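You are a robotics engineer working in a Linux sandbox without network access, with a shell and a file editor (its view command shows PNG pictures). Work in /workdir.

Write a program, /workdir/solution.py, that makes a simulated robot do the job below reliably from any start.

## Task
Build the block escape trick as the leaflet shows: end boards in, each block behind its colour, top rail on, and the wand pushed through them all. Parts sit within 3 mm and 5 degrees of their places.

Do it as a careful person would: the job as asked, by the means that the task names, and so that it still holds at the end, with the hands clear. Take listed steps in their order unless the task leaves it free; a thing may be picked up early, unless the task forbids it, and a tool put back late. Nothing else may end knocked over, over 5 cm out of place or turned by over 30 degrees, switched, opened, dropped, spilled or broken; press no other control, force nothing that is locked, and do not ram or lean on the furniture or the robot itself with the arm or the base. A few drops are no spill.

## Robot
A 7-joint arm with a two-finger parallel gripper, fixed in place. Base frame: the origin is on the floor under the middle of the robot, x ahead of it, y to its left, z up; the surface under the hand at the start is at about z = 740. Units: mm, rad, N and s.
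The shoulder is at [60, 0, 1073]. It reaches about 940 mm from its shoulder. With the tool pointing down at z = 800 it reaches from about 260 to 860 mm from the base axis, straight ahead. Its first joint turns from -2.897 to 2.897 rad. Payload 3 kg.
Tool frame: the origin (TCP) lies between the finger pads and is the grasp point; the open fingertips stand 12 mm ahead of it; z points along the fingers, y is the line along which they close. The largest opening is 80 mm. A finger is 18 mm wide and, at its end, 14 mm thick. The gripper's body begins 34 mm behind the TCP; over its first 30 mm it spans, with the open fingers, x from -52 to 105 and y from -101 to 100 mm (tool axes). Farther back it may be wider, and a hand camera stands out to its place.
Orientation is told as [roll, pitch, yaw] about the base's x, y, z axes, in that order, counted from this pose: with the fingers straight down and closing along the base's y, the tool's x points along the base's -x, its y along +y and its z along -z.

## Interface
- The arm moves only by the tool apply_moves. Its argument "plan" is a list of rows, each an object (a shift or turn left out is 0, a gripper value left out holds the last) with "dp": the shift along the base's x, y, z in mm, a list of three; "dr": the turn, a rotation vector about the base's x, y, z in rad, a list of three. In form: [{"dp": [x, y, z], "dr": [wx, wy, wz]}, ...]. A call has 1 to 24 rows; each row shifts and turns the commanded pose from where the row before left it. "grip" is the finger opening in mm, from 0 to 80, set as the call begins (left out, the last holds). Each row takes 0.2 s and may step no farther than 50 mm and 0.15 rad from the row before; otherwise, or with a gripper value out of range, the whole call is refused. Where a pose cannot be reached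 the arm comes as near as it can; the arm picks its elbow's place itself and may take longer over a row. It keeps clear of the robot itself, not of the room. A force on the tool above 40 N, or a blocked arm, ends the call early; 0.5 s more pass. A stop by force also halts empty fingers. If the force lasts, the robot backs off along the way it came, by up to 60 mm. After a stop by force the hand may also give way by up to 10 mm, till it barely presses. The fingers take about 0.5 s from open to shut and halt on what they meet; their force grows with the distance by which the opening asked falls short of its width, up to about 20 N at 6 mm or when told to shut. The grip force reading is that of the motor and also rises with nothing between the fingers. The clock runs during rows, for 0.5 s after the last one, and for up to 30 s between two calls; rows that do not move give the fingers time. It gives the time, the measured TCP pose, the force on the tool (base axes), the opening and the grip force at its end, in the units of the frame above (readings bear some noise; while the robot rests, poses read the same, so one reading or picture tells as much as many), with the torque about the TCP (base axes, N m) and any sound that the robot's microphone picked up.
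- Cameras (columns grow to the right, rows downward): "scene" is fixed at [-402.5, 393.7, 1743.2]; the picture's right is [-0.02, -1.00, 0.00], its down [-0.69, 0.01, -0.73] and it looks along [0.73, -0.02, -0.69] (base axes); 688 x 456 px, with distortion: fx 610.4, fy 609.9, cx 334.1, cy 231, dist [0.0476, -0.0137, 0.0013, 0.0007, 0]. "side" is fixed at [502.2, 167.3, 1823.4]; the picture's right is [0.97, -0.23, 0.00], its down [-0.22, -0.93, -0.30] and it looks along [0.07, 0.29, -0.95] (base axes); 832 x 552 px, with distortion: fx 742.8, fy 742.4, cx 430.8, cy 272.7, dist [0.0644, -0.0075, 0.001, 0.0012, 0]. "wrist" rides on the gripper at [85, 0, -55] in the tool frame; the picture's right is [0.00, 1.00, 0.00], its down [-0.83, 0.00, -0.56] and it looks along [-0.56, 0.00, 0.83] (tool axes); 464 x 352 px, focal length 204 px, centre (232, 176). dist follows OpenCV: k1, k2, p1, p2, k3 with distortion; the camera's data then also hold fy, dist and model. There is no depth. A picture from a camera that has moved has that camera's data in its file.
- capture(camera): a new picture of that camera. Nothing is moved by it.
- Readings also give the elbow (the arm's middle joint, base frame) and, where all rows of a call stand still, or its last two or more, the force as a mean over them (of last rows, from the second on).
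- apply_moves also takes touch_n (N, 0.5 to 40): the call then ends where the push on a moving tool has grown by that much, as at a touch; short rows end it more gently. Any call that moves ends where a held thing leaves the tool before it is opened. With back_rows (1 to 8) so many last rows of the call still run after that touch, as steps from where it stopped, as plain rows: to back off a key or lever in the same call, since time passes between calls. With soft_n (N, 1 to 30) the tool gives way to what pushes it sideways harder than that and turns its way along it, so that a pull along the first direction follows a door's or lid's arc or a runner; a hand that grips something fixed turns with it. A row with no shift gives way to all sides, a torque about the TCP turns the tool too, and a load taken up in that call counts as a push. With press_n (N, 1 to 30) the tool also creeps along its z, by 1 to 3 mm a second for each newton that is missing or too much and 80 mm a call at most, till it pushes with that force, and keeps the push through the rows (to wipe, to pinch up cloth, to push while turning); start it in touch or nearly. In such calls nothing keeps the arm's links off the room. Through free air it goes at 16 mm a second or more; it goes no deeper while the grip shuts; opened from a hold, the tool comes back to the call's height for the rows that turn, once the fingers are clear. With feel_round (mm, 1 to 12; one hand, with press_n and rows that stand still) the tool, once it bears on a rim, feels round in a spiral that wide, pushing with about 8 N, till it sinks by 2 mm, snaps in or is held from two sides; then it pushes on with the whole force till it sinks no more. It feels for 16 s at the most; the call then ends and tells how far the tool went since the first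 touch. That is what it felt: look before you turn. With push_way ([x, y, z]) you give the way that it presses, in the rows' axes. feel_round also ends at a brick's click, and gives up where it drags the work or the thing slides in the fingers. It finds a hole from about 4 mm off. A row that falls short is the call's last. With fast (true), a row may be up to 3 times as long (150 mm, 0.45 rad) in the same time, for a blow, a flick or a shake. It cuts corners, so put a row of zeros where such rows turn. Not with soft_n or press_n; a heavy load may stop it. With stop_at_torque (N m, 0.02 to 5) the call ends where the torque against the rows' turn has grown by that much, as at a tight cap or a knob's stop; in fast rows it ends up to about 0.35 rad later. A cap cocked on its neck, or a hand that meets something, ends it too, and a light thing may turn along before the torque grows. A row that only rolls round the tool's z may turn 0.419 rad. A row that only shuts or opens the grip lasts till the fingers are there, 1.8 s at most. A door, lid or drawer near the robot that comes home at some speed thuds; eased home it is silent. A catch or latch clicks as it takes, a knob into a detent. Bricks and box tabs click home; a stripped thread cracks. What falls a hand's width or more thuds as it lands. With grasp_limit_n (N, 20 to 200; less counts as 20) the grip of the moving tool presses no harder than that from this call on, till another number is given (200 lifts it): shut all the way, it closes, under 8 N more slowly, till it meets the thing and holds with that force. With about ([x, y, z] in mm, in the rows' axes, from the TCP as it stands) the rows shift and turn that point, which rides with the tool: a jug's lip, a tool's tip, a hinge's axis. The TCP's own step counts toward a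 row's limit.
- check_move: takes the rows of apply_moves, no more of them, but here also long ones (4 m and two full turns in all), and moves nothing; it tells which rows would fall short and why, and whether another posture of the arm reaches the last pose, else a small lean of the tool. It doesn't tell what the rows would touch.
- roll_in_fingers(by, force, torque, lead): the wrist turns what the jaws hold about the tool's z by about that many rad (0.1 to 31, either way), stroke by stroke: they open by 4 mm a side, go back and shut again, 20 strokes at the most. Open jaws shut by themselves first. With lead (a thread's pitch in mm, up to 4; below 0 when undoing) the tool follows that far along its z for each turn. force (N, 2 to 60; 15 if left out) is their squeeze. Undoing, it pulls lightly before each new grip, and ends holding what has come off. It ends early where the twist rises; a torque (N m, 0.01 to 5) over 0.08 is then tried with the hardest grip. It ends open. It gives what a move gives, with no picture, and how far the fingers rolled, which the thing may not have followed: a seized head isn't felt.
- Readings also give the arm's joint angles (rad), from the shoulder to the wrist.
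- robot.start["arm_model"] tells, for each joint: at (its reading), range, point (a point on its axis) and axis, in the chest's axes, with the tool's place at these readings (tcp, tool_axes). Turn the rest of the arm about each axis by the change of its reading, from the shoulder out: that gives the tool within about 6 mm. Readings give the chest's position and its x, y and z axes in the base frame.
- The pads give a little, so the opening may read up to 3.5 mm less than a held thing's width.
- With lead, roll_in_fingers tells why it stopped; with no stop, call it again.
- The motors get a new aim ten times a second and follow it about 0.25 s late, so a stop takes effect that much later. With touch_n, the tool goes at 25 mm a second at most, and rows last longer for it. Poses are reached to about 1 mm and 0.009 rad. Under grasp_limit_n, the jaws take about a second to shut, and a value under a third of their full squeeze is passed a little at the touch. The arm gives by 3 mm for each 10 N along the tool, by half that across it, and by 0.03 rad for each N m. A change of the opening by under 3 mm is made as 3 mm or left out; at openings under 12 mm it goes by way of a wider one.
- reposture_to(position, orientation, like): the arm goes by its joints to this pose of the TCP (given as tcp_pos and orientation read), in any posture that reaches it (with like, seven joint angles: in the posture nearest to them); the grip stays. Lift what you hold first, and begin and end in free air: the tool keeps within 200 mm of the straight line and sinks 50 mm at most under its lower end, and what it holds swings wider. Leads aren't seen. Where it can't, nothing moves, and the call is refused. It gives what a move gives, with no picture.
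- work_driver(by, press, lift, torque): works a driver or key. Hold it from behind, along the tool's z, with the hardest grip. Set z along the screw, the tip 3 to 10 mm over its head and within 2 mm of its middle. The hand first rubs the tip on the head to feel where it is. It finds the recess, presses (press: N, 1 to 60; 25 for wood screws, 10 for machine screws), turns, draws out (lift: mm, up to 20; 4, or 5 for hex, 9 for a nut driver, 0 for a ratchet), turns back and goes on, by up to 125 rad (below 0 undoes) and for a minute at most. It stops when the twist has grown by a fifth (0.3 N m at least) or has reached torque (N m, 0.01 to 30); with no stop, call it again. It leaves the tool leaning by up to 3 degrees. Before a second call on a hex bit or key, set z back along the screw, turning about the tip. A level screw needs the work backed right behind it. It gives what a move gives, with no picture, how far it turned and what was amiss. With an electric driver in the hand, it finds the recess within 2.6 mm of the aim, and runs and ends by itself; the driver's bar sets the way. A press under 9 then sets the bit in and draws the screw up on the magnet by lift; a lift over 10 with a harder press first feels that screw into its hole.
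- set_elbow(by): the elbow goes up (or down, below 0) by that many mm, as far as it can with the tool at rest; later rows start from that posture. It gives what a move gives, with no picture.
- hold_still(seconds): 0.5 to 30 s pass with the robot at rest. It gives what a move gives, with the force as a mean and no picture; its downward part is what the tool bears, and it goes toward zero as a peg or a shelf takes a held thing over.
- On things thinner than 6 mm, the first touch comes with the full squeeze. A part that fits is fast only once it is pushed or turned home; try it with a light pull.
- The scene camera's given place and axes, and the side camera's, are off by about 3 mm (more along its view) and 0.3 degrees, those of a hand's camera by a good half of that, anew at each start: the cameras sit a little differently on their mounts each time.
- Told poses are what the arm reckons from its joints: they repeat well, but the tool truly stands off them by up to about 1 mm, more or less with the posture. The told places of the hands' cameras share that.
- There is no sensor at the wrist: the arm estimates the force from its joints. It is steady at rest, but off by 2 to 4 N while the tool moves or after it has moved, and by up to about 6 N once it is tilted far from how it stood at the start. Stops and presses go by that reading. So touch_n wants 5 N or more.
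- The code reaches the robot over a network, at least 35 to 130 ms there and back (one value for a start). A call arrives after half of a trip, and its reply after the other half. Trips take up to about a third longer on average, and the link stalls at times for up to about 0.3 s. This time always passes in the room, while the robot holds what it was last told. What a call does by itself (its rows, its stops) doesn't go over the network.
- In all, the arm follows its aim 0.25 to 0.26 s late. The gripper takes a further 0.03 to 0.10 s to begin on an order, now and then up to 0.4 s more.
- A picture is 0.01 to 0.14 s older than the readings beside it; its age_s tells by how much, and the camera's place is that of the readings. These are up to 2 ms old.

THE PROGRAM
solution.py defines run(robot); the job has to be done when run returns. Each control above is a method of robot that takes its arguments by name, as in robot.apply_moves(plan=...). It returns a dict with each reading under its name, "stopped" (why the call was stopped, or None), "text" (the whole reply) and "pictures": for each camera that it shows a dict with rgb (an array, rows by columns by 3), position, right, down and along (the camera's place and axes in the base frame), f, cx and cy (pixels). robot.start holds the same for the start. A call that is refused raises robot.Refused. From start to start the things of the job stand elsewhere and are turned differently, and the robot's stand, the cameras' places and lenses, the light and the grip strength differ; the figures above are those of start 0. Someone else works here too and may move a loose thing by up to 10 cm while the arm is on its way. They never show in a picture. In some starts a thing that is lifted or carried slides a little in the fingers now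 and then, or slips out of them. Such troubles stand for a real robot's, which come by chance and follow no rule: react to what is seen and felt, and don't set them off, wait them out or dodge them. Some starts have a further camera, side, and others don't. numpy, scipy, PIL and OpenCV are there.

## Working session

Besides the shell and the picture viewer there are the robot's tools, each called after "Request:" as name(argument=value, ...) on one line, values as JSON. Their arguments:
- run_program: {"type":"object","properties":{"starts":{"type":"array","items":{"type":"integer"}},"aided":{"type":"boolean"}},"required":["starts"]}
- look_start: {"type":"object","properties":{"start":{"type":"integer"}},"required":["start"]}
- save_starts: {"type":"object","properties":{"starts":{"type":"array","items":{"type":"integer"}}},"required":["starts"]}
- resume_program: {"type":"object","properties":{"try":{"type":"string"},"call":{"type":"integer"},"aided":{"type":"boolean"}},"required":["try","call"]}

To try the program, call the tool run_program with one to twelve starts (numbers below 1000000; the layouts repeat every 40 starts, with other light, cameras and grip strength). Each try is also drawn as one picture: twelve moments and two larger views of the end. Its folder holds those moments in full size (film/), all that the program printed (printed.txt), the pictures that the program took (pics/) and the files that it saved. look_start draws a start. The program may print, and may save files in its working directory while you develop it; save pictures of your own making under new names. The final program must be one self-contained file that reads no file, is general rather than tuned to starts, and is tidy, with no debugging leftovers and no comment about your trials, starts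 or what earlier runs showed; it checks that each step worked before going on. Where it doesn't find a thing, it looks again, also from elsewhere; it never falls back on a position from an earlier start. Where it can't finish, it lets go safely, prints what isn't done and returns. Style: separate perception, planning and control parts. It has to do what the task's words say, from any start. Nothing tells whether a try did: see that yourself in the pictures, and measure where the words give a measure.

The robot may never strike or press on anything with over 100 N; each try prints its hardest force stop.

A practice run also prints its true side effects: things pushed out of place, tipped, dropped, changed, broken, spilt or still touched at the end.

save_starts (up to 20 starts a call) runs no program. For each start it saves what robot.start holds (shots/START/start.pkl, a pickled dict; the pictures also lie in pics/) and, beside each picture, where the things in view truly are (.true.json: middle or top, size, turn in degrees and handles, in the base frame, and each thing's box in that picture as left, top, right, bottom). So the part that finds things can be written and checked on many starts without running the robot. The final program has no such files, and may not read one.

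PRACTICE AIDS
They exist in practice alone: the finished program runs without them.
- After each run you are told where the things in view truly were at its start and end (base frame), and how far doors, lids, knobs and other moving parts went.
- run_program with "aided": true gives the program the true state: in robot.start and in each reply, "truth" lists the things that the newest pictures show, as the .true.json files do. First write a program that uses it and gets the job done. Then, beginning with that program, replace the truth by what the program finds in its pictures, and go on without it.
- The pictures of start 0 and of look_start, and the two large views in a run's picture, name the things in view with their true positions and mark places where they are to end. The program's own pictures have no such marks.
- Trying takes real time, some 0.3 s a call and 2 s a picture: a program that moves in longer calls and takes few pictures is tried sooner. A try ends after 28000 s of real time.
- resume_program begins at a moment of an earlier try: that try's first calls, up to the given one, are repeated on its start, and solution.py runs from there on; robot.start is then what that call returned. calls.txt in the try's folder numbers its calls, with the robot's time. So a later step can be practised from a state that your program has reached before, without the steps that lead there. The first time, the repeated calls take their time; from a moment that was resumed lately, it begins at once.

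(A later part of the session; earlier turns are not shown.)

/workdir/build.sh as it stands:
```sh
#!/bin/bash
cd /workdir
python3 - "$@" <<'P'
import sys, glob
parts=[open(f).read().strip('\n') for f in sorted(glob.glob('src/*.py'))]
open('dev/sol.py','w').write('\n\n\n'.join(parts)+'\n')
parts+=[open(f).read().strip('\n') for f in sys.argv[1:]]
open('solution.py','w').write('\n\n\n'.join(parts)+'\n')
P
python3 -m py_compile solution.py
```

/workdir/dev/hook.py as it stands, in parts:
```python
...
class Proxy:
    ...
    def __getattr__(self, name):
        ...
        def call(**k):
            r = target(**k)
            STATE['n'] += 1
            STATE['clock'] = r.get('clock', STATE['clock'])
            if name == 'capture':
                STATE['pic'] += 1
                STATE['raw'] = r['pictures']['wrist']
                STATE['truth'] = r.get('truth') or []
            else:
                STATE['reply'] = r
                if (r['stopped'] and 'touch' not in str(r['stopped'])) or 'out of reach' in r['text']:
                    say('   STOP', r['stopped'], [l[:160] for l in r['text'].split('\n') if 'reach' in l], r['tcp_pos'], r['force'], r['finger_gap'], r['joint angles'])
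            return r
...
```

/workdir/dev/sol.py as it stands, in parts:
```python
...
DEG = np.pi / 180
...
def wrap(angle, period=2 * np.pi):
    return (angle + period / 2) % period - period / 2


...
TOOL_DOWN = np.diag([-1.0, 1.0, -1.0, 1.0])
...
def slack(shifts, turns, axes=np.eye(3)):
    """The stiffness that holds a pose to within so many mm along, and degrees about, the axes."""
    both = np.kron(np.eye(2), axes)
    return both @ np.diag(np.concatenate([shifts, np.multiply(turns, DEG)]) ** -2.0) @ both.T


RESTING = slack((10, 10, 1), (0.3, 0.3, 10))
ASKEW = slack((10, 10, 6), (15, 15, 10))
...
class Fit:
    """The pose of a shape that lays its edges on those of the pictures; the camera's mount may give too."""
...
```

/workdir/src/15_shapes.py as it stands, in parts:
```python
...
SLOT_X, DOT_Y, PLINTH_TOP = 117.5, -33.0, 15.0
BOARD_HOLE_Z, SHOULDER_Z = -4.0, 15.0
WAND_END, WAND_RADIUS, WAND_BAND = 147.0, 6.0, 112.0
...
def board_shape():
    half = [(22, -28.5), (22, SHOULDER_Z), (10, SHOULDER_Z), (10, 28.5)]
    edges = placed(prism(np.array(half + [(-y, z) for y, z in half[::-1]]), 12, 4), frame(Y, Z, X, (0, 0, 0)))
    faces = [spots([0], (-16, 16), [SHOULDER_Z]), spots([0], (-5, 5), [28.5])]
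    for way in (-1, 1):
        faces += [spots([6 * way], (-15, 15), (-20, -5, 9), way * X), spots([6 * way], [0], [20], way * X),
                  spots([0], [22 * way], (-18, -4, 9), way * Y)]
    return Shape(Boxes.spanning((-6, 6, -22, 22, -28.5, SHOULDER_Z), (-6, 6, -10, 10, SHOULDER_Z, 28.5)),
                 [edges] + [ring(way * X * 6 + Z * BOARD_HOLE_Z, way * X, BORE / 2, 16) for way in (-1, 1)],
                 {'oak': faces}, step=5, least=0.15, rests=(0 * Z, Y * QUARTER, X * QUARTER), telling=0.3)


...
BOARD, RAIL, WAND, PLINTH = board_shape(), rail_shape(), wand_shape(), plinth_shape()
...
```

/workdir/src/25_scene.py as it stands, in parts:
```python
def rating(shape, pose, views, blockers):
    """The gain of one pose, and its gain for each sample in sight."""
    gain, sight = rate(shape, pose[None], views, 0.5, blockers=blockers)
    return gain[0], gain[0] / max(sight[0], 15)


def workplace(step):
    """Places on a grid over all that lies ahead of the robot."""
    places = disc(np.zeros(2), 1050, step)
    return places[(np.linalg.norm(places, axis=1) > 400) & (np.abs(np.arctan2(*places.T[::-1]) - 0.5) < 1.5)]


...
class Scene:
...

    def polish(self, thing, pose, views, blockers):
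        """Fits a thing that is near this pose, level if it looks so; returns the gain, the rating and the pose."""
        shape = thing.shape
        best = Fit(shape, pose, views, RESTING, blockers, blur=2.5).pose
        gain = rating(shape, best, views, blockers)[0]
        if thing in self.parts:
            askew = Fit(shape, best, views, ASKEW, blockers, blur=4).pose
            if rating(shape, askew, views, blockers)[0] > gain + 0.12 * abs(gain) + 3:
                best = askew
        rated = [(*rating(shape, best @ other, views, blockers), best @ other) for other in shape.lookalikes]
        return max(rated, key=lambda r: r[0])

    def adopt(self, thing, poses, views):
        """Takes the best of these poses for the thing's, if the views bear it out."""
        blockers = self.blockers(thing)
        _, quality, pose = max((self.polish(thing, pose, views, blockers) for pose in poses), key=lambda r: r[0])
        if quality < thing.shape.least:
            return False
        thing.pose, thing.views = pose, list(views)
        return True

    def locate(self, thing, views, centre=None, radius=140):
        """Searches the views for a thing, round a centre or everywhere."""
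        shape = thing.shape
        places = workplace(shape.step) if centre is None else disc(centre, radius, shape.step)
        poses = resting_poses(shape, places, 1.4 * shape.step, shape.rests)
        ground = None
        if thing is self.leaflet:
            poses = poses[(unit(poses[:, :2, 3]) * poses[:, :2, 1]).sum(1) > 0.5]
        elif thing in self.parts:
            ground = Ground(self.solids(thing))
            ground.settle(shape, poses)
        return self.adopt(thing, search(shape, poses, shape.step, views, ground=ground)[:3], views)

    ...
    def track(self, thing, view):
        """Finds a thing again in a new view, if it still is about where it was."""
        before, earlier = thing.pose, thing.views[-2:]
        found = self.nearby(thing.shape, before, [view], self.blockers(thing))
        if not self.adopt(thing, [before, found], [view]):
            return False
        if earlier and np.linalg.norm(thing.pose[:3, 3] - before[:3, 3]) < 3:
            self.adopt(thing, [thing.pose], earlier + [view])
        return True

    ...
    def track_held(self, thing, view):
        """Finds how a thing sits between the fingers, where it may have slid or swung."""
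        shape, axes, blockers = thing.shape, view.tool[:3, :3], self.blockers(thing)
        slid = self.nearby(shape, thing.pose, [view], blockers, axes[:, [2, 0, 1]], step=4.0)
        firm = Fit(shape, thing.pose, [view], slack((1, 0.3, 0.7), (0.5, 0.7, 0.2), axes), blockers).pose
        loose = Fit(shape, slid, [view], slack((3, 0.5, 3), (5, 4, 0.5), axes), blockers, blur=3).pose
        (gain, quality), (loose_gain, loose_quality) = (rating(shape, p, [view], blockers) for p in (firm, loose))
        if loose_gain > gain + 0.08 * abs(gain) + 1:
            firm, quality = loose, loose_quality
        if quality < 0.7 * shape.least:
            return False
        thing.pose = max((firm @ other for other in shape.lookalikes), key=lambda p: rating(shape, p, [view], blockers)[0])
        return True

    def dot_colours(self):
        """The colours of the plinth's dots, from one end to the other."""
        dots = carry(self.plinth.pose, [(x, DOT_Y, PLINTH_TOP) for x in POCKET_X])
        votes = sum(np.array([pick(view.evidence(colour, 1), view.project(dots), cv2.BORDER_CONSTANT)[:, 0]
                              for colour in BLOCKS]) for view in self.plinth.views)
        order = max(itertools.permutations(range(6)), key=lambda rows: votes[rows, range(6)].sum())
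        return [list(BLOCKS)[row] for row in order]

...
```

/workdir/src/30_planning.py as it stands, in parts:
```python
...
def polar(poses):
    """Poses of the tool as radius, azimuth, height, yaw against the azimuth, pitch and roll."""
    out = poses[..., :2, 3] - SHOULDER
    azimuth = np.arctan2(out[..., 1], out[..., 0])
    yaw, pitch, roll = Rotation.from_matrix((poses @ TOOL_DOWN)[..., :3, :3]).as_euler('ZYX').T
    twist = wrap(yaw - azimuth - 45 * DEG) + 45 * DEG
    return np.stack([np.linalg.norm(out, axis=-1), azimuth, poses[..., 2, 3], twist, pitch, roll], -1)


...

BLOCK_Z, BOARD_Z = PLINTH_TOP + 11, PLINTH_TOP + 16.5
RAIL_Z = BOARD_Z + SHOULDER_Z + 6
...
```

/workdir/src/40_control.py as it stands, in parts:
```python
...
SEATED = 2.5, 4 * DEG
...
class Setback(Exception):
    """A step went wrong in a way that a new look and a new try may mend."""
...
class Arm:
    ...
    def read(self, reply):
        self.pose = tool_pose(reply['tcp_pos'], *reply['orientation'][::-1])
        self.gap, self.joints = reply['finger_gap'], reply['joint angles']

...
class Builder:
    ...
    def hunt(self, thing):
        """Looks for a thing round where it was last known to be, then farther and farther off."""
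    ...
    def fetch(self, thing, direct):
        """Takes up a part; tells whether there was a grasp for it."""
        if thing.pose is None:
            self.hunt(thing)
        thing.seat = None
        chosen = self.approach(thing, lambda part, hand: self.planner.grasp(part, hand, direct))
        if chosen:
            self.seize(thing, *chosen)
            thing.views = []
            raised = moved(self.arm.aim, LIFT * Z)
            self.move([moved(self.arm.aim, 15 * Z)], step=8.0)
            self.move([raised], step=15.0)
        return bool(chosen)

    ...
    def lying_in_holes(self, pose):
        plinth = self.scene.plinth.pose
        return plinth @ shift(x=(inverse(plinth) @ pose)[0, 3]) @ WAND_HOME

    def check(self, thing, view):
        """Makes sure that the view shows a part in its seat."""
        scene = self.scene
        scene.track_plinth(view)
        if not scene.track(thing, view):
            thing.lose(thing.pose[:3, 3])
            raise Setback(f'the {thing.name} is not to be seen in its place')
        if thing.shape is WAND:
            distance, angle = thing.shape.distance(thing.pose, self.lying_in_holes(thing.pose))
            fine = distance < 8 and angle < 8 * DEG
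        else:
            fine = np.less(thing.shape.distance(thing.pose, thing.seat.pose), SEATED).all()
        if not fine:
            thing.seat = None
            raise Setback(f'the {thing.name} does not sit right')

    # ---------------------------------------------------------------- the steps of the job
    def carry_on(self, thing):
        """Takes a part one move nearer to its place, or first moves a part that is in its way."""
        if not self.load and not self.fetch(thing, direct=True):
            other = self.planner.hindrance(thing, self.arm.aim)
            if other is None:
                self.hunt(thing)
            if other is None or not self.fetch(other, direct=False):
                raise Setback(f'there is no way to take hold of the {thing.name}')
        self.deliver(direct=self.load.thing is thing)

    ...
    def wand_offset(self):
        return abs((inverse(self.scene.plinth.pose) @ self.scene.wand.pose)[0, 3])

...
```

```bash
cd /workdir && python3 - <<'E'
s=open('src/15_shapes.py').read()
s=s.replace("BOARD_HOLE_Z, SHOULDER_Z = -4.0, 15.0","BOARD_HOLE_Z, SHOULDER_Z = -4.5, 14.5")
s=s.replace("half[::-1]]), 12, 4), frame","half[::-1]]), 12, 4, 1.4), frame")
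open('src/15_shapes.py','w').write(s)
s=open('src/30_planning.py').read()
s=s.replace("PLINTH_TOP + 11, PLINTH_TOP + 16.5","PLINTH_TOP + 11, PLINTH_TOP + 16")
s=s.replace("""    yaw, pitch, roll = Rotation.from_matrix((poses @ TOOL_DOWN)[..., :3, :3]).as_euler('ZYX').T
    twist = wrap(yaw - azimuth - 45 * DEG) + 45 * DEG
""","""    axes = poses @ TOOL_DOWN
    twist = wrap(np.arctan2(axes[..., 1, 0], axes[..., 0, 0]) - azimuth - 45 * DEG) + 45 * DEG
    pitch, roll = -np.arcsin(np.clip(axes[..., 2, 0], -1, 1)), np.arctan2(axes[..., 2, 1], axes[..., 2, 2])
""")
open('src/30_planning.py','w').write(s)
s=open('src/25_scene.py').read()
a=s.index('    def polish('); b=s.index('    def locate(')
s=s[:a]+'''    def polish(self, thing, pose, views, blockers):
        """Fits a thing that is near this pose, level if it looks so."""
        shape = thing.shape
        best = Sighting(shape, Fit(shape, pose, views, RESTING, blockers, blur=2.5), views, blockers)
        if thing in self.parts:
            askew = Sighting(shape, Fit(shape, best.pose, views, ASKEW, blockers, blur=4), views, blockers)
            best = askew if askew.beats(best, 0.12, 3) else best
        return best

    def adopt(self, thing, poses, views, expected=False):
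        """Takes the best of these poses for the thing's, if the views bear it out; where it is expected, edges will do."""
        blockers = self.blockers(thing)
        best = max((self.polish(thing, pose, views, blockers) for pose in poses), key=lambda sighting: sighting.gain)
        if best.quality < thing.shape.least and not (expected and best.quality + best.match > 0.7):
            return False
        thing.pose, thing.views = best.pose, list(views)
        return True

'''+s[b:]
s=s.replace('''def workplace(step):''','''class Sighting:
    """A fitted pose, turned to that of its lookalikes which the views bear out best, with its ratings."""

    def __init__(self, shape, fit, views, blockers):
        rated = [(*rating(shape, fit.pose @ other, views, blockers), fit.pose @ other) for other in shape.lookalikes]
        self.gain, self.quality, self.pose = max(rated, key=lambda entry: entry[0])
        self.match = fit.match if fit.seen > 15 else 0.0

    def beats(self, other, share, lead):
        return self.gain > other.gain + share * abs(other.gain) + lead


def workplace(step):''')
s=s.replace("if not self.adopt(thing, [before, found], [view]):","if not self.adopt(thing, [before, found], [view], expected=True):")
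s=s.replace("self.adopt(thing, [thing.pose], earlier + [view])","self.adopt(thing, [thing.pose], earlier + [view], expected=True)")
a=s.index("        firm = Fit(shape, thing.pose, [view], slack((1, 0.3"); b=s.index("    def dot_colours(")
s=s[:a]+'''        firm = Fit(shape, thing.pose, [view], slack((1, 0.3, 0.7), (0.5, 0.7, 0.2), axes), blockers)
        loose = Fit(shape, slid, [view], slack((3, 0.5, 3), (5, 4, 0.5), axes), blockers, blur=3)
        firm, loose = (Sighting(shape, fit, [view], blockers) for fit in (firm, loose))
        best = loose if loose.beats(firm, 0.08, 2) else firm
        if best.quality + best.match < 0.5:
            return False
        thing.pose = best.pose
        return True

'''+s[b:]
open('src/25_scene.py','w').write(s)
s=open('src/40_control.py').read()
s=s.replace('''        if thing.shape is WAND:
            distance, angle = thing.shape.distance(thing.pose, self.lying_in_holes(thing.pose))
            fine = distance < 8 and angle < 8 * DEG
        else:
            fine = np.less(thing.shape.distance(thing.pose, thing.seat.pose), SEATED).all()
        if not fine:
            thing.seat = None
            raise Setback(f'the {thing.name} does not sit right')
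''','''        thing.seat = self.seat_of(thing)
        if thing.seat is None:
            raise Setback(f'the {thing.name} does not sit right')

    def seat_of(self, thing):
        """The place that a part is in, if any; the wand has its place once it is part way in."""
        if thing.shape is WAND:
            distance, angle = WAND.distance(thing.pose, self.lying_in_holes(thing.pose))
            inside = distance < 10 and angle < 8 * DEG and self.wand_offset() < WAND_END + SLOT_X - 30
            return thing.places[0] if inside else None
        return next((p for p in thing.places if np.less(thing.shape.distance(thing.pose, p.pose), SEATED).all()), None)
''')
s=s.replace('''        if thing.pose is None:
            self.hunt(thing)
        thing.seat = None
        chosen = self.approach''','''        chosen = self.approach''')
s=s.replace('''        if not self.load and not self.fetch(thing, direct=True):''','''        if thing.pose is None:
            self.hunt(thing)
            thing.seat = self.seat_of(thing)
            if thing.seat:
                return
        if not self.load and not self.fetch(thing, direct=True):''')
open('src/40_control.py','w').write(s)
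s=open('dev/hook.py').read()
s=s.replace("'touch' not in str","'as was asked' not in str")
open('dev/hook.py','w').write(s)
E
./build.sh dev/hook.py
```

```text
(no output)
```

Request:
run_program(starts=[5,0], aided=true)

```text
start 5: the program crashed; ended at 414 s after 249 calls; force stops 0; side effects: none; picture: runs/011_start5/film.png
truly, at the start (base frame, mm): weighted plinth middle [539.0, 54.0, 755.0], turned 91.0 degrees; green block middle [629.0, 366.0, 762.0], turned 142.0 degrees; red block middle [571.0, 313.0, 762.0], turned -87.0 degrees; yellow block middle [641.0, 442.0, 762.0], turned -177.0 degrees; purple block middle [577.0, 445.0, 762.0], turned -93.0 degrees; orange block middle [635.0, 310.0, 762.0], turned -3.0 degrees; blue block middle [574.0, 379.0, 762.0], turned -3.0 degrees; end board middle [707.0, 413.0, 774.0], turned -93.0 degrees; end board middle [703.0, 333.0, 774.0], turned -93.0 degrees; top rail middle [745.0, -167.0, 762.0], turned -89.0 degrees; black wand middle [695.0, -168.0, 762.0], turned -89.0 degrees; wand tray middle [723.0, -167.0, 751.0], turned -89.0 degrees
truly, at the end (base frame, mm): weighted plinth middle [539.0, 54.0, 755.0], turned 91.0 degrees; green block middle [540.0, -36.0, 781.0], turned 91.0 degrees; red block middle [539.0, 0.0, 781.0], turned -89.0 degrees; yellow block middle [539.0, 36.0, 781.0], turned 91.0 degrees; purple block middle [538.0, 72.0, 781.0], turned -89.0 degrees; orange block middle [538.0, 108.0, 781.0], turned -89.0 degrees; blue block middle [538.0, 144.0, 781.0], turned -89.0 degrees; end board middle [537.0, 171.0, 786.0], turned -89.0 degrees; end board middle [541.0, -63.0, 786.0], turned -89.0 degrees; top rail middle [539.0, 54.0, 807.0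], turned -89.0 degrees; black wand middle [539.0, 54.0, 780.0], turned -89.0 degrees; block tray middle [640.0, 376.0, 746.0], turned -92.0 degrees; block escape leaflet middle [895.0, 130.0, 873.0], turned -90.0 degrees; red t-shirt middle [644.0, 627.0, 790.0], its own corners (two of the hem, then the upper outer ends) [[601.0, 528.0, 746.0], [619.0, 560.0, 745.0], [684.0, 530.0, 774.0], [669.0, 530.0, 748.0]], the middle of its top edge [666.0, 685.0, 823.0], 12% lying open; wand tray middle [723.0, -167.0, 751.0], turned -89.0 degrees; washing basket middle [650.0, 630.0, 782.0], turned -180.0 degrees
r [ 0.8 -1.  -0.6] -0.1 
[370s c224 p50] SEIZE wand w12 gap26 at [60.  -0.7  3.9] r645 tw101 p-0 ro10 read 10.2 off [-0.7  0.   0.1] [ 0.  -0.1  0. ]
[376s c228 p51]   plinth True [0.5 0.4 0.7] [ 0. -0.  0.] err [0.1 0.1 0.1] -0.2
[379s c230 p52]   held wand True [-0.1  0.2  0.1] [ 0.  -0.1  0.1] q34/0.37 err [ 0.8 -0.3  0.1] 0.1
[393s c237 p52] INSERT r521 tw67 p0 ro-0  mouth [-0.4 -0.7  0.1] [-0.2 -0.1 -0.3] -> [-1.2  0.2  0.5] [0.1 0.3 0.1] n3 end [-0.  -0.5  0.3] [-0.2  0.2 -0.1] None [1.3, 1.0, -1.2]
[396s c240 p53]   plinth True [ 0.1 -0.3  0.3] [-0. -0.  0.] err [0.4 0.3 0.4] -0.2
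[396s c240 p53]   track wand True [ 0.9  0.2 -0.2] [-0.   0.   0.2] q22/0.32 err [ 0.8  0.2 -0.8] 0.0 SEAT [ 0.9  0.2 -2.2] [-0.   0.   0.2]
[400s c242 p54]   track wand True [-0.1  0.1  0. ] [0.  0.  0.1] q34/0.42 err [ 0.7  0.  -0.8] 0.1 SEAT [186.8   0.3  -2.2] [0.  0.  0.3]
[406s c245 p54] SEIZE wand w12 gap26 at [146.7   0.    3.9] r560 tw60 p10 ro0 read 10.6 off [0. 0. 0.] [ 0. -0.  0.]
[414s c249 p55]   plinth True [ 0.4  0.5 -0.1] [ 0. -0.  0.] err [-0.1  0.7  0.3] -0.2
[414s c249 p55]   track wand False [ 0. -0. -0.] [-0. -0.  0.] q0/0.00 err [-0.2  1.1 -0.7] -0.2 SEAT [93.4 -0.  -2. ] [-0. -0. -0.]
[414s c249 p55] SETBACK in check : the wand is not to be seen in its place
[414s c249 p55] cpu 58
Traceback (most recent call last):
  File "solution.py", line 1817, in run
    _run(Proxy(robot))
    ~~~~^^^^^^^^^^^^^^
  File "solution.py", line 1711, in run
    builder.build()
    ~~~~~~~~~~~~~^^
  File "solution.py", line 1704, in build
    self.persist(self.push_wand)
    ~~~~~~~~~~~~^^^^^^^^^^^^^^^^
  File "solution.py", line 1419, in persist
    return action(*arguments)
  File "solution.py", line 1773, in outer
    r = inner(self, *a, **k)
  File "solution.py", line 1683, in push_wand
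    chosen = self.approach(wand, self.planner.stroke)
  File "solution.py", line 1773, in outer
    r = inner(self, *a, **k)
  File "solution.py", line 1515, in approach
    chosen = plan(thing, self.arm.aim)
  File "solution.py", line 1246, in stroke
    way_home = plinth[:3, 0] * ((plinth @ WAND_HOME - wand.pose)[:3, 3] @ plinth[:3, 0])
                                 ~~~~~~~~~~~~~~~~~~~^~~~~~~~~~~
TypeError: unsupported operand type(s) for -: 'float' and 'NoneType'

start 0: the program ran to its end; ended at 532 s after 321 calls; force stops 0; side effects: escape wand is still touched; picture: runs/011_start0/film.png
truly, at the start (base frame, mm): weighted plinth middle [506.0, 374.0, 755.0], turned -124.0 degrees; green block middle [420.0, 612.0, 762.0], turned -54.0 degrees; red block middle [415.0, 520.0, 762.0], turned -43.0 degrees; yellow block middle [376.0, 662.0, 762.0], turned -133.0 degrees; purple block middle [328.0, 619.0, 762.0], turned -49.0 degrees; orange block middle [463.0, 562.0, 762.0], turned 41.0 degrees; blue block middle [372.0, 570.0, 762.0], turned 41.0 degrees; end board middle [444.0, 686.0, 774.0], turned -49.0 degrees; end board middle [497.0, 626.0, 774.0], turned -49.0 degrees; top rail middle [871.0, 320.0, 762.0], turned -45.0 degrees; black wand middle [836.0, 284.0, 762.0], turned -45.0 degrees
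truly, at the end (base frame, mm): weighted plinth middle [506.0, 374.0, 755.0], turned -124.0 degrees; green block middle [556.0, 449.0, 781.0], turned -124.0 degrees; red block middle [536.0, 419.0, 781.0], turned -124.0 degrees; yellow block middle [517.0, 388.0, 781.0], turned -124.0 degrees; purple block middle [497.0, 359.0, 781.0], turned -124.0 degrees; orange block middle [477.0, 329.0, 781.0], turned 56.0 degrees; blue block middle [456.0, 299.0, 781.0], turned 56.0 degrees; end board middle [441.0, 276.0, 786.0], turned -124.0 degrees; end board middle [571.0, 472.0, 786.0], turned -124.0 degrees; top rail middle [506.0, 375.0, 807.0], turned 56.0 degrees; black wand middle [845.0, 25.0, 986.0], turned 85.0 degrees; wand tray middle [856.0, 304.0, 751.0], turned -45.0 degrees

[325s c213 p46]   track top rail True [-0.3  4.   0.6] [-0.   0.1  1.6] q94/0.61 err [-0.2 -0.1  0.6] -0.0 
[337s c216 p46] SEIZE top rail w40 gap46 at [120.    1.7   7.8] r829 tw-74 p-0 ro12 read 38.8 off [ 0.4 -0.   0.6] [ 0.  -0.2 -0. ]
[347s c220 p47]   held top rail True [  7.4  -4.7 -21. ] [-2.7 -9.6  2.1] q8/0.17 err [-2.6  4.1  3.4] -0.2
[348s c222 p48]   held top rail True [-5.8 -0.4 -2.4] [-3.5 -2.1  0.1] q24/0.52 err [0.3 0.6 0.1] -0.1
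[353s c225 p48] INSERT r653 tw-85 p-12 ro6 spare mouth [ 0.4  0.  -1. ] [0.1 0.2 0.4] -> [ 0.4  0.  -1. ] [0.1 0.2 0.4] n0 end [ 0.2  0.  -2.6] [0.2 0.3 0. ] None [-1.0, -0.1, 0.3]
[364s c230 p49]   track top rail True [-0.1  2.8 -1.1] [ 0.  -0.2 -0.2] q64/0.38 err [-0.4 -0.6 -0.2] 0.5 
[370s c233 p49] SEIZE top rail w38 gap52 at [-55.    0.    6.5] r693 tw111 p-0 ro-0 read 37.6 off [-0.4  0.  -0.5] [ 0.  -0.1  0. ]
[377s c237 p50]   held top rail True [ 0.6  0.  -0.2] [-0.  -0.3 -0.2] q41/0.55 err [ 0.1 -0.3 -0.4] -0.0
[377s c237 p50]   plinth True [-0.7 -0.1 -0.2] [-0. -0.  0.] err [ 1.2  1.  -0.6] 0.3
[384s c243 p50] INSERT r637 tw195 p0 ro0  mouth [ 0.2 -0.1  0.4] [-0.1 -0.3 -0.2] -> [-0.   0.3  0.3] [-0.1 -0.  -0.2] n3 end [-0.1 -0.4  0.7] [ 0.1 -0.1  0.2] touch [-1.1, 0.1, 1.5]
[387s c246 p51]   plinth True [ 1.2 -0.2  0.4] [-0. -0.  0.] err [ 0.4  0.  -0.3] 0.3
[387s c246 p51]   track top rail True [-0.6 -0.5  0.1] [-0.  -0.2  0.1] q86/0.55 err [ 0.4 -0.2 -0.6] 0.4 SEAT [-0.6 -0.5  0.1] [-0.  -0.2  0.1]
[399s c249 p52]   track wand True [-0.9 -0.4 -0.1] [-0.   0.2  0.1] q80/0.43 err [ 0.8  0.5 -0.4] 0.2 
[406s c252 p52] SEIZE wand w12 gap18 at [30.   0.7  3.9] r814 tw-67 p0 ro10 read 10.7 off [ 0.2 -0.  -0.1] [-0.   0.2 -0. ]
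[412s c256 p53]   plinth False [0. 0. 0.] [-0.  0.  0.] err [ 0.4  0.  -0.3] 0.3
[412s c256 p53] HUNT plinth
[418s c260 p55] locate plinth False   
[423s c264 p57] locate plinth False   
[432s c268 p59] locate plinth False   
[438s c272 p61] locate plinth False   
[446s c276 p63] locate plinth False   
[453s c280 p65] locate plinth False   
[461s c284 p67] locate plinth False   
[470s c288 p69] locate plinth False   
[479s c292 p71] locate plinth False   
[488s c296 p73] locate plinth False   
[496s c300 p75] locate plinth False   
[502s c304 p77] locate plinth False   
[506s c308 p79] locate plinth False   
[514s c312 p81] locate plinth False   
[522s c316 p83] locate plinth False   
[532s c321 p85] locate plinth False   
Not finished: the plinth was not found
[532s c321 p85] cpu 73
```

```bash
cd /workdir; ls; wc -l src/*.py dev/*.py
```

```text
__pycache__
build.sh
dev
pics
runs
shots
solution.py
src
start0
tabl.py
v
   170 src/10_geometry.py
   209 src/15_shapes.py
   325 src/20_perception.py
   186 src/25_scene.py
   399 src/30_planning.py
   414 src/40_control.py
    25 dev/base.py
    39 dev/cal0.py
    40 dev/collect.py
    27 dev/dims.py
    13 dev/exp_near.py
   105 dev/hook.py
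    13 dev/hueplot.py
    26 dev/hues.py
    30 dev/layouts.py
    17 dev/meas1.py
    18 dev/mont.py
    10 dev/pics.py
    61 dev/plantest.py
  1713 dev/sol.py
     6 dev/t1.py
     5 dev/t2.py
    37 dev/t3.py
     5 dev/t4.py
    16 dev/t5.py
    26 dev/t6.py
    10 dev/t7.py
    18 dev/top.py
    34 dev/u.py
    65 dev/vis.py
  4062 total
```

```bash
cd /workdir; cat src/40_control.py
```

```text
# ======================================================================================
# Control
# ======================================================================================

TOUCH = 7.0
SEATED = 2.5, 4 * DEG
NUDGES = [(0, 0), (0, 0), (1, 0), (-1, 0), (0, 1), (0, -1), (1, 1), (-1, -1), (1, -1), (-1, 1)]


class Setback(Exception):
    """A step went wrong in a way that a new look and a new try may mend."""


class Trouble(Exception):
    """The job cannot be finished."""


class Arm:
    """The robot's controls, in terms of poses."""

    def __init__(self, robot):
        self.robot = robot
        self.read(robot.start)
        self.aim = self.pose

    def read(self, reply):
        self.pose = tool_pose(reply['tcp_pos'], *reply['orientation'][::-1])
        self.gap, self.joints = reply['finger_gap'], reply['joint angles']

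    def call(self, control, **arguments):
        """Runs a control that moves, and tells whether it ran to its end."""
        try:
            reply = control(**arguments)
        except self.robot.Refused as refusal:
            raise Setback(f'a move was refused ({refusal})') from refusal
        self.read(reply)
        done = not reply['stopped'] and 'out of reach' not in reply['text']
        if not done:
            self.aim = self.pose
        return done

    def follow(self, poses, step=48.0, **options):
        """Goes through the poses in straight lines; tells whether it got to the last."""
        rows = []
        for pose in poses:
            move, spin = difference(self.aim, pose)
            count = int(max(np.linalg.norm(move) / step, np.linalg.norm(spin) / 0.145)) + 1
            rows += [{'dp': (move / count).tolist(), 'dr': (spin / count).tolist()}] * count
            self.aim = pose
        return all(self.call(self.robot.apply_moves, plan=rows[k:k + 24], **options) for k in range(0, len(rows), 24))

    def feel(self, pose):
        """Goes slowly towards a pose, and stops at a touch."""
        return self.follow([pose], step=5.0, touch_n=TOUCH)

    def settle(self, goal, back, lever):
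        """Takes out the error across the way back, also that of a point as far from the tool as the lever."""
        for _ in range(3):
            move, spin = difference(self.pose, goal)
            move -= back * (move @ back)
            if np.linalg.norm(move) + lever * np.linalg.norm(spin) < 0.8:
                break
            aim = displaced(self.aim, 0.6 * move, 0.6 * spin)
            self.follow([moved(aim, 4 * back), aim])

    def grip(self, gap):
        self.follow([self.aim] * 3, grip=float(gap))

    def holds(self, width):
        return -5.0 < self.gap - width < 3.0

    def raise_elbow(self):
        if abs(self.joints[2]) > 0.6:
            self.call(self.robot.set_elbow, by=400)

    def picture(self):
        return self.robot.capture(camera='wrist')['pictures']['wrist']


class Builder:
    """Does the job, step by step, and checks each step."""

    def __init__(self, robot):
        start = robot.start
        self.arm, self.scene, self.load = Arm(robot), Scene(), None
        chest = frame(*start['chest axes'], start['chest position'])
        self.planner = Planner(self.scene, Reach(start['arm_model'], chest, self.arm.pose))
        self.heading = heading_of(start['pictures']['scene'])

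    # ---------------------------------------------------------------- moving and looking

    def move(self, poses, **options):
        if not self.arm.follow(poses, **options):
            raise Setback('the arm was stopped on its way')

    def travel(self, goal, gap=None):
        path = self.planner.path(self.arm.aim, goal, max(gap or 0, self.arm.gap), self.load)
        if path is None:
            raise Setback('there is no clear way')
        self.move([*path, goal], **({'grip': float(gap)} if gap else {}))

    def look(self):
        return View(self.arm.picture(), self.arm.pose, self.arm.gap, self.scene.mount, self.scene.cast)

    def look_at(self, target, distance, twists, slant=32 * DEG):
        """Views of a target, with the hand turned by about so many degrees from the way outwards."""
        views = []
        for twist in twists:
            yaw = np.arctan2(*(target[:2] - SHOULDER)[::-1]) + twist * DEG
            pose = self.planner.viewpoint(target, distance, yaw, slant, self.load)
            if pose is not None:
                self.travel(pose)
                views.append(self.look())
        return views

    def persist(self, action, *arguments, tries=4):
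        """Runs an action till it goes through without a setback."""
        for _ in range(tries):
            try:
                return action(*arguments)
            except Setback as setback:
                reason = setback
                self.recover()
        raise Trouble(reason)

    def recover(self):
        """Notes a load that has slipped out, and brings the hand up into the open."""
        if self.load and not self.arm.holds(self.load.grasp['width']):
            self.load.thing.lose(self.arm.pose[:3, 3])
            self.load = None
        if self.arm.aim[2, 3] < CRUISE - 30:
            self.arm.feel(moved(self.arm.aim, (CRUISE - 30 - self.arm.aim[2, 3]) * Z))
        self.arm.raise_elbow()

    # ---------------------------------------------------------------- finding the things

    def survey(self):
        """Looks over the table from above, and finds the large things."""
        scene = self.scene
        self.move([moved(self.arm.aim, max(SURVEY_CLEAR - self.arm.aim[2, 3], 0) * Z)])
        views = []
        for sweep in survey_sweeps(self.heading):
            for pose in sweep:
                self.travel(pose)
                views.append(self.look())
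            scene.take_overview(views)
            if all([thing.pose is not None or scene.locate(thing, views) for thing in scene.furniture]):
                break
        if scene.plinth.pose is None:
            raise Trouble('the plinth was not found')

    def calibrate(self):
        """Looks at the plinth from all sides, to learn its place and how the camera sits on the hand."""
        scene = self.scene
        views = self.look_at(scene.plinth.pose[:3, 3], 170, (180, 90, 0, -90))
        if not scene.calibrate(views):
            self.hunt(scene.plinth)
            raise Setback('the plinth is not where it was seen')
        for thing in scene.furniture[1:]:
            if thing.pose is not None:
                scene.adopt(thing, [thing.pose], scene.overview + views)

    def find_parts(self):
        scene = self.scene
        for tray, parts in ((scene.wand_tray, scene.parts[-2:]), (scene.block_tray, scene.parts[:-2])):
            centre = (scene.plinth if tray.pose is None else tray).pose[:3, 3]
            views = scene.overview if tray is scene.wand_tray else self.look_at(centre, 230, (-45, 45))
            for part in parts:
                part.lose(centre)
                scene.locate(part, views, centre, 60 if tray is scene.wand_tray else 140)
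        for part in scene.parts:
            if part.pose is None:
                self.hunt(part)

    def hunt(self, thing):
        """Looks for a thing round where it was last known to be, then farther and farther off."""
        scene = self.scene
        last = thing.whereabouts if thing.pose is None else thing.pose[:2, 3]
        tiles = sorted(workplace(190), key=lambda tile: np.linalg.norm(tile - last))
        twist = polar(self.arm.aim)[3] / DEG
        for turned, centre in [(0, last), (90, last)] + [(45, tile) for tile in tiles[:14]]:
            sides = np.array([0, 80]) + np.clip(twist - 40, -90, 20) + turned
            views = self.look_at(np.append(centre, TABLE + 15), 180 + thing.shape.radius, sides)
            scene.refresh([other for other in scene.furniture[:3] + scene.parts if self.is_at_rest(other, thing)], views)
            before = thing.pose
            if views and scene.locate(thing, views, centre):
                if before is not None:
                    found, thing.pose = thing.pose, before
                    scene.move(thing, found)
                return
        raise Trouble(f'the {thing.name} was not found')

    def is_at_rest(self, other, thing):
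        """Whether another thing than this one lies loose."""
        return other is not thing and other.seat is None and not (self.load and other is self.load.thing)

    def sight_plinth(self, view):
        if not self.scene.track_plinth(view):
            self.hunt(self.scene.plinth)
            raise Setback('the plinth is not where it was')

    def sight_load(self, view):
        thing, grasp = self.load.thing, self.load.grasp
        thing.pose = view.tool @ inverse(grasp['pose'])
        if not self.arm.holds(grasp['width']):
            raise Setback(f'the {thing.name} slipped out')
        if self.scene.track_held(thing, view):
            grasp['pose'] = inverse(thing.pose) @ view.tool

    # ---------------------------------------------------------------- taking hold

    def approach(self, thing, plan):
        """Brings the open hand in front of a grasp that was planned on a look from there; returns that plan."""
        scene = self.scene
        for looks in range(5):
            chosen = plan(thing, self.arm.aim)
            if chosen is None:
                return None
            standoff = thing.pose @ chosen[0]['pose'] @ shift(z=-STANDOFF)
            distance, angle = apart(standoff, self.arm.aim)
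            if looks and distance < 20 and angle < 12 * DEG:
                return chosen
            self.travel(standoff, chosen[1])
            view = self.look()
            if not scene.track(thing, view):
                thing.lose(thing.pose[:3, 3])
                raise Setback(f'the {thing.name} is not where it was')
            scene.refresh([part for part in scene.parts if self.is_at_rest(part, thing)], [view])
        raise Setback(f'the {thing.name} could not be made out well')

    def seize(self, thing, grasp, gap):
        tool = thing.pose @ grasp['pose']
        standoff = tool @ shift(z=-STANDOFF)
        self.move([standoff, tool @ shift(z=-30)], step=25.0, grip=float(gap))
        self.arm.feel(tool)
        if apart(self.arm.pose, tool)[0] < 2.5:
            self.arm.grip(0)
            if self.arm.holds(grasp['width']):
                self.load = Load(thing, grasp)
                self.load.allow_for(inverse(tool) @ self.arm.pose)
                return
            self.arm.grip(gap)
        self.planner.failed.append(tool)
        self.arm.follow([standoff], step=15.0)
        raise Setback(f'the {thing.name} could not be gripped')

    def fetch(self, thing, direct):
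        """Takes up a part; tells whether there was a grasp for it."""
        chosen = self.approach(thing, lambda part, hand: self.planner.grasp(part, hand, direct))
        if chosen:
            self.seize(thing, *chosen)
            thing.views = []
            raised = moved(self.arm.aim, LIFT * Z)
            self.move([moved(self.arm.aim, 15 * Z)], step=8.0)
            self.move([raised], step=15.0)
        return bool(chosen)

    # ---------------------------------------------------------------- setting down

    def present(self, places):
        """Brings the load in front of one of the places; returns it, and the tool's pose for letting go there."""
        thing = self.load.thing
        for looks in range(4):
            thing.pose = self.arm.pose @ inverse(self.load.grasp['pose'])
            chosen = self.planner.place(self.load, places)
            if chosen is None:
                return None
            place, goal = chosen
            hover = moved(goal, place.back * place.hover)
            distance, angle = apart(hover, self.arm.aim)
            if looks and distance < 15 and angle < 10 * DEG:
                return chosen
            sideways = abs(place.back[2]) < 0.5
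            if sideways:
                self.travel(moved(goal, 90 * Z))
                self.sight_plinth(self.look())
            self.travel(hover)
            view = self.look()
            self.sight_load(view)
            if place.anchor and not sideways:
                self.sight_plinth(view)
        raise Setback(f'the {thing.name} does not keep still in the fingers')

    def insert(self, place, goal):
        """Guides the load into its place, and makes sure that it went all the way."""
        arm, back, thing = self.arm, place.back, self.load.thing
        across = np.cross(back, place.pose[:3, 1]), place.pose[:3, 1]
        if place.anchor:
            goal = moved(goal, (2.0 if thing.shape is WAND else 1.0) * np.dot(NUDGES[place.misses % len(NUDGES)], across))
        hover, mouth = moved(goal, back * place.hover), moved(goal, back * (place.entry + 3))
        self.move([hover])
        if arm.feel(mouth):
            if place.anchor:
                arm.settle(mouth, back, thing.shape.radius * 0.7)
            arm.feel(moved(arm.aim, -back * (place.entry + 3 + 2.5 * back[2])))
        if not arm.holds(self.load.grasp['width']):
            raise Setback(f'the {thing.name} slipped out')
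        short = (arm.pose - goal)[:3, 3] @ back
        if short > (30 if thing.shape is WAND else 2.2 if place.anchor else 8):
            place.misses += 1
            arm.follow([hover], step=12.0)
            raise Setback(f'the {thing.name} did not go in')

    def let_go(self, like):
        """Opens the fingers and backs off; the thing is taken to lie as it was held."""
        thing, grasp = self.load.thing, self.load.grasp
        thing.pose = thing.shape.nearest(self.arm.pose @ inverse(grasp['pose']), like)
        thing.views, self.load = [], None
        self.arm.grip(grasp['width'] + RELEASE)
        self.move([self.arm.aim @ shift(z=-back) for back in (8, 20, 40, STANDOFF)])

    def deliver(self, direct):
        """Sets the load in its place or, where that cannot be done with this grasp, on a spare place."""
        thing = self.load.thing
        chosen = self.present(thing.places) if direct else None
        if chosen is None:
            spare = self.planner.spare_place(thing, self.load.grasp[None], 0)
            chosen = spare and self.present([spare[0]])
        if chosen is None:
            raise Setback(f'there is nowhere to set the {thing.name} down')
        place = chosen[0]
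        self.insert(*chosen)
        self.let_go(place.pose)
        if place.anchor:
            thing.seat = place
            thing.pose = place.pose if thing.shape is not WAND else self.lying_in_holes(thing.pose)
            self.check(thing, self.look())
        else:
            Ground().settle(thing.shape, thing.pose[None])

    def lying_in_holes(self, pose):
        plinth = self.scene.plinth.pose
        return plinth @ shift(x=(inverse(plinth) @ pose)[0, 3]) @ WAND_HOME

    def check(self, thing, view):
        """Makes sure that the view shows a part in its seat."""
        scene = self.scene
        scene.track_plinth(view)
        if not scene.track(thing, view):
            thing.lose(thing.pose[:3, 3])
            raise Setback(f'the {thing.name} is not to be seen in its place')
        thing.seat = self.seat_of(thing)
        if thing.seat is None:
            raise Setback(f'the {thing.name} does not sit right')

    def seat_of(self, thing):
        """The place that a part is in, if any; the wand has its place once it is part way in."""
        if thing.shape is WAND:
            distance, angle = WAND.distance(thing.pose, self.lying_in_holes(thing.pose))
            inside = distance < 10 and angle < 8 * DEG and self.wand_offset() < WAND_END + SLOT_X - 30
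            return thing.places[0] if inside else None
        return next((p for p in thing.places if np.less(thing.shape.distance(thing.pose, p.pose), SEATED).all()), None)

    # ---------------------------------------------------------------- the steps of the job

    def carry_on(self, thing):
        """Takes a part one move nearer to its place, or first moves a part that is in its way."""
        if thing.pose is None:
            self.hunt(thing)
            thing.seat = self.seat_of(thing)
            if thing.seat:
                return
        if not self.load and not self.fetch(thing, direct=True):
            other = self.planner.hindrance(thing, self.arm.aim)
            if other is None:
                self.hunt(thing)
            if other is None or not self.fetch(other, direct=False):
                raise Setback(f'there is no way to take hold of the {thing.name}')
        self.deliver(direct=self.load.thing is thing)

    def install(self, thing):
        for _ in range(6):
            self.persist(self.carry_on, thing, tries=10)
            if thing.seat:
                return
        raise Trouble(f'the {thing.name} could not be brought to its place')

    def wand_offset(self):
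        return abs((inverse(self.scene.plinth.pose) @ self.scene.wand.pose)[0, 3])

    def push_wand(self):
        """Takes the wand by its free end and pushes it farther in."""
        wand = self.scene.wand
        chosen = self.approach(wand, self.planner.stroke)
        if chosen is None:
            raise Setback('there is no way to take hold of the wand')
        grasp, gap, way = chosen
        self.seize(wand, grasp, gap)
        self.arm.feel(moved(self.arm.aim, way))
        self.let_go(wand.pose)
        wand.pose = self.lying_in_holes(wand.pose)
        self.check(wand, self.look())

    def build(self):
        self.persist(self.survey)
        self.persist(self.calibrate)
        self.persist(self.find_parts)
        for step in assign_places(self.scene):
            while waiting := [part for part in step if part.seat is None]:
                easy = (p for p in waiting if p.pose is not None and self.planner.grasp(p, self.arm.aim, indirect=False))
                self.install(next(easy, waiting[0]) if len(waiting) > 1 else waiting[0])
        for _ in range(10):
            if self.wand_offset() < 1.2:
                return
            self.persist(self.push_wand)
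        raise Trouble('the wand could not be pushed home')


def run(robot):
    builder = Builder(robot)
    try:
        builder.build()
    except Trouble as trouble:
        print('Not finished:', trouble)
```

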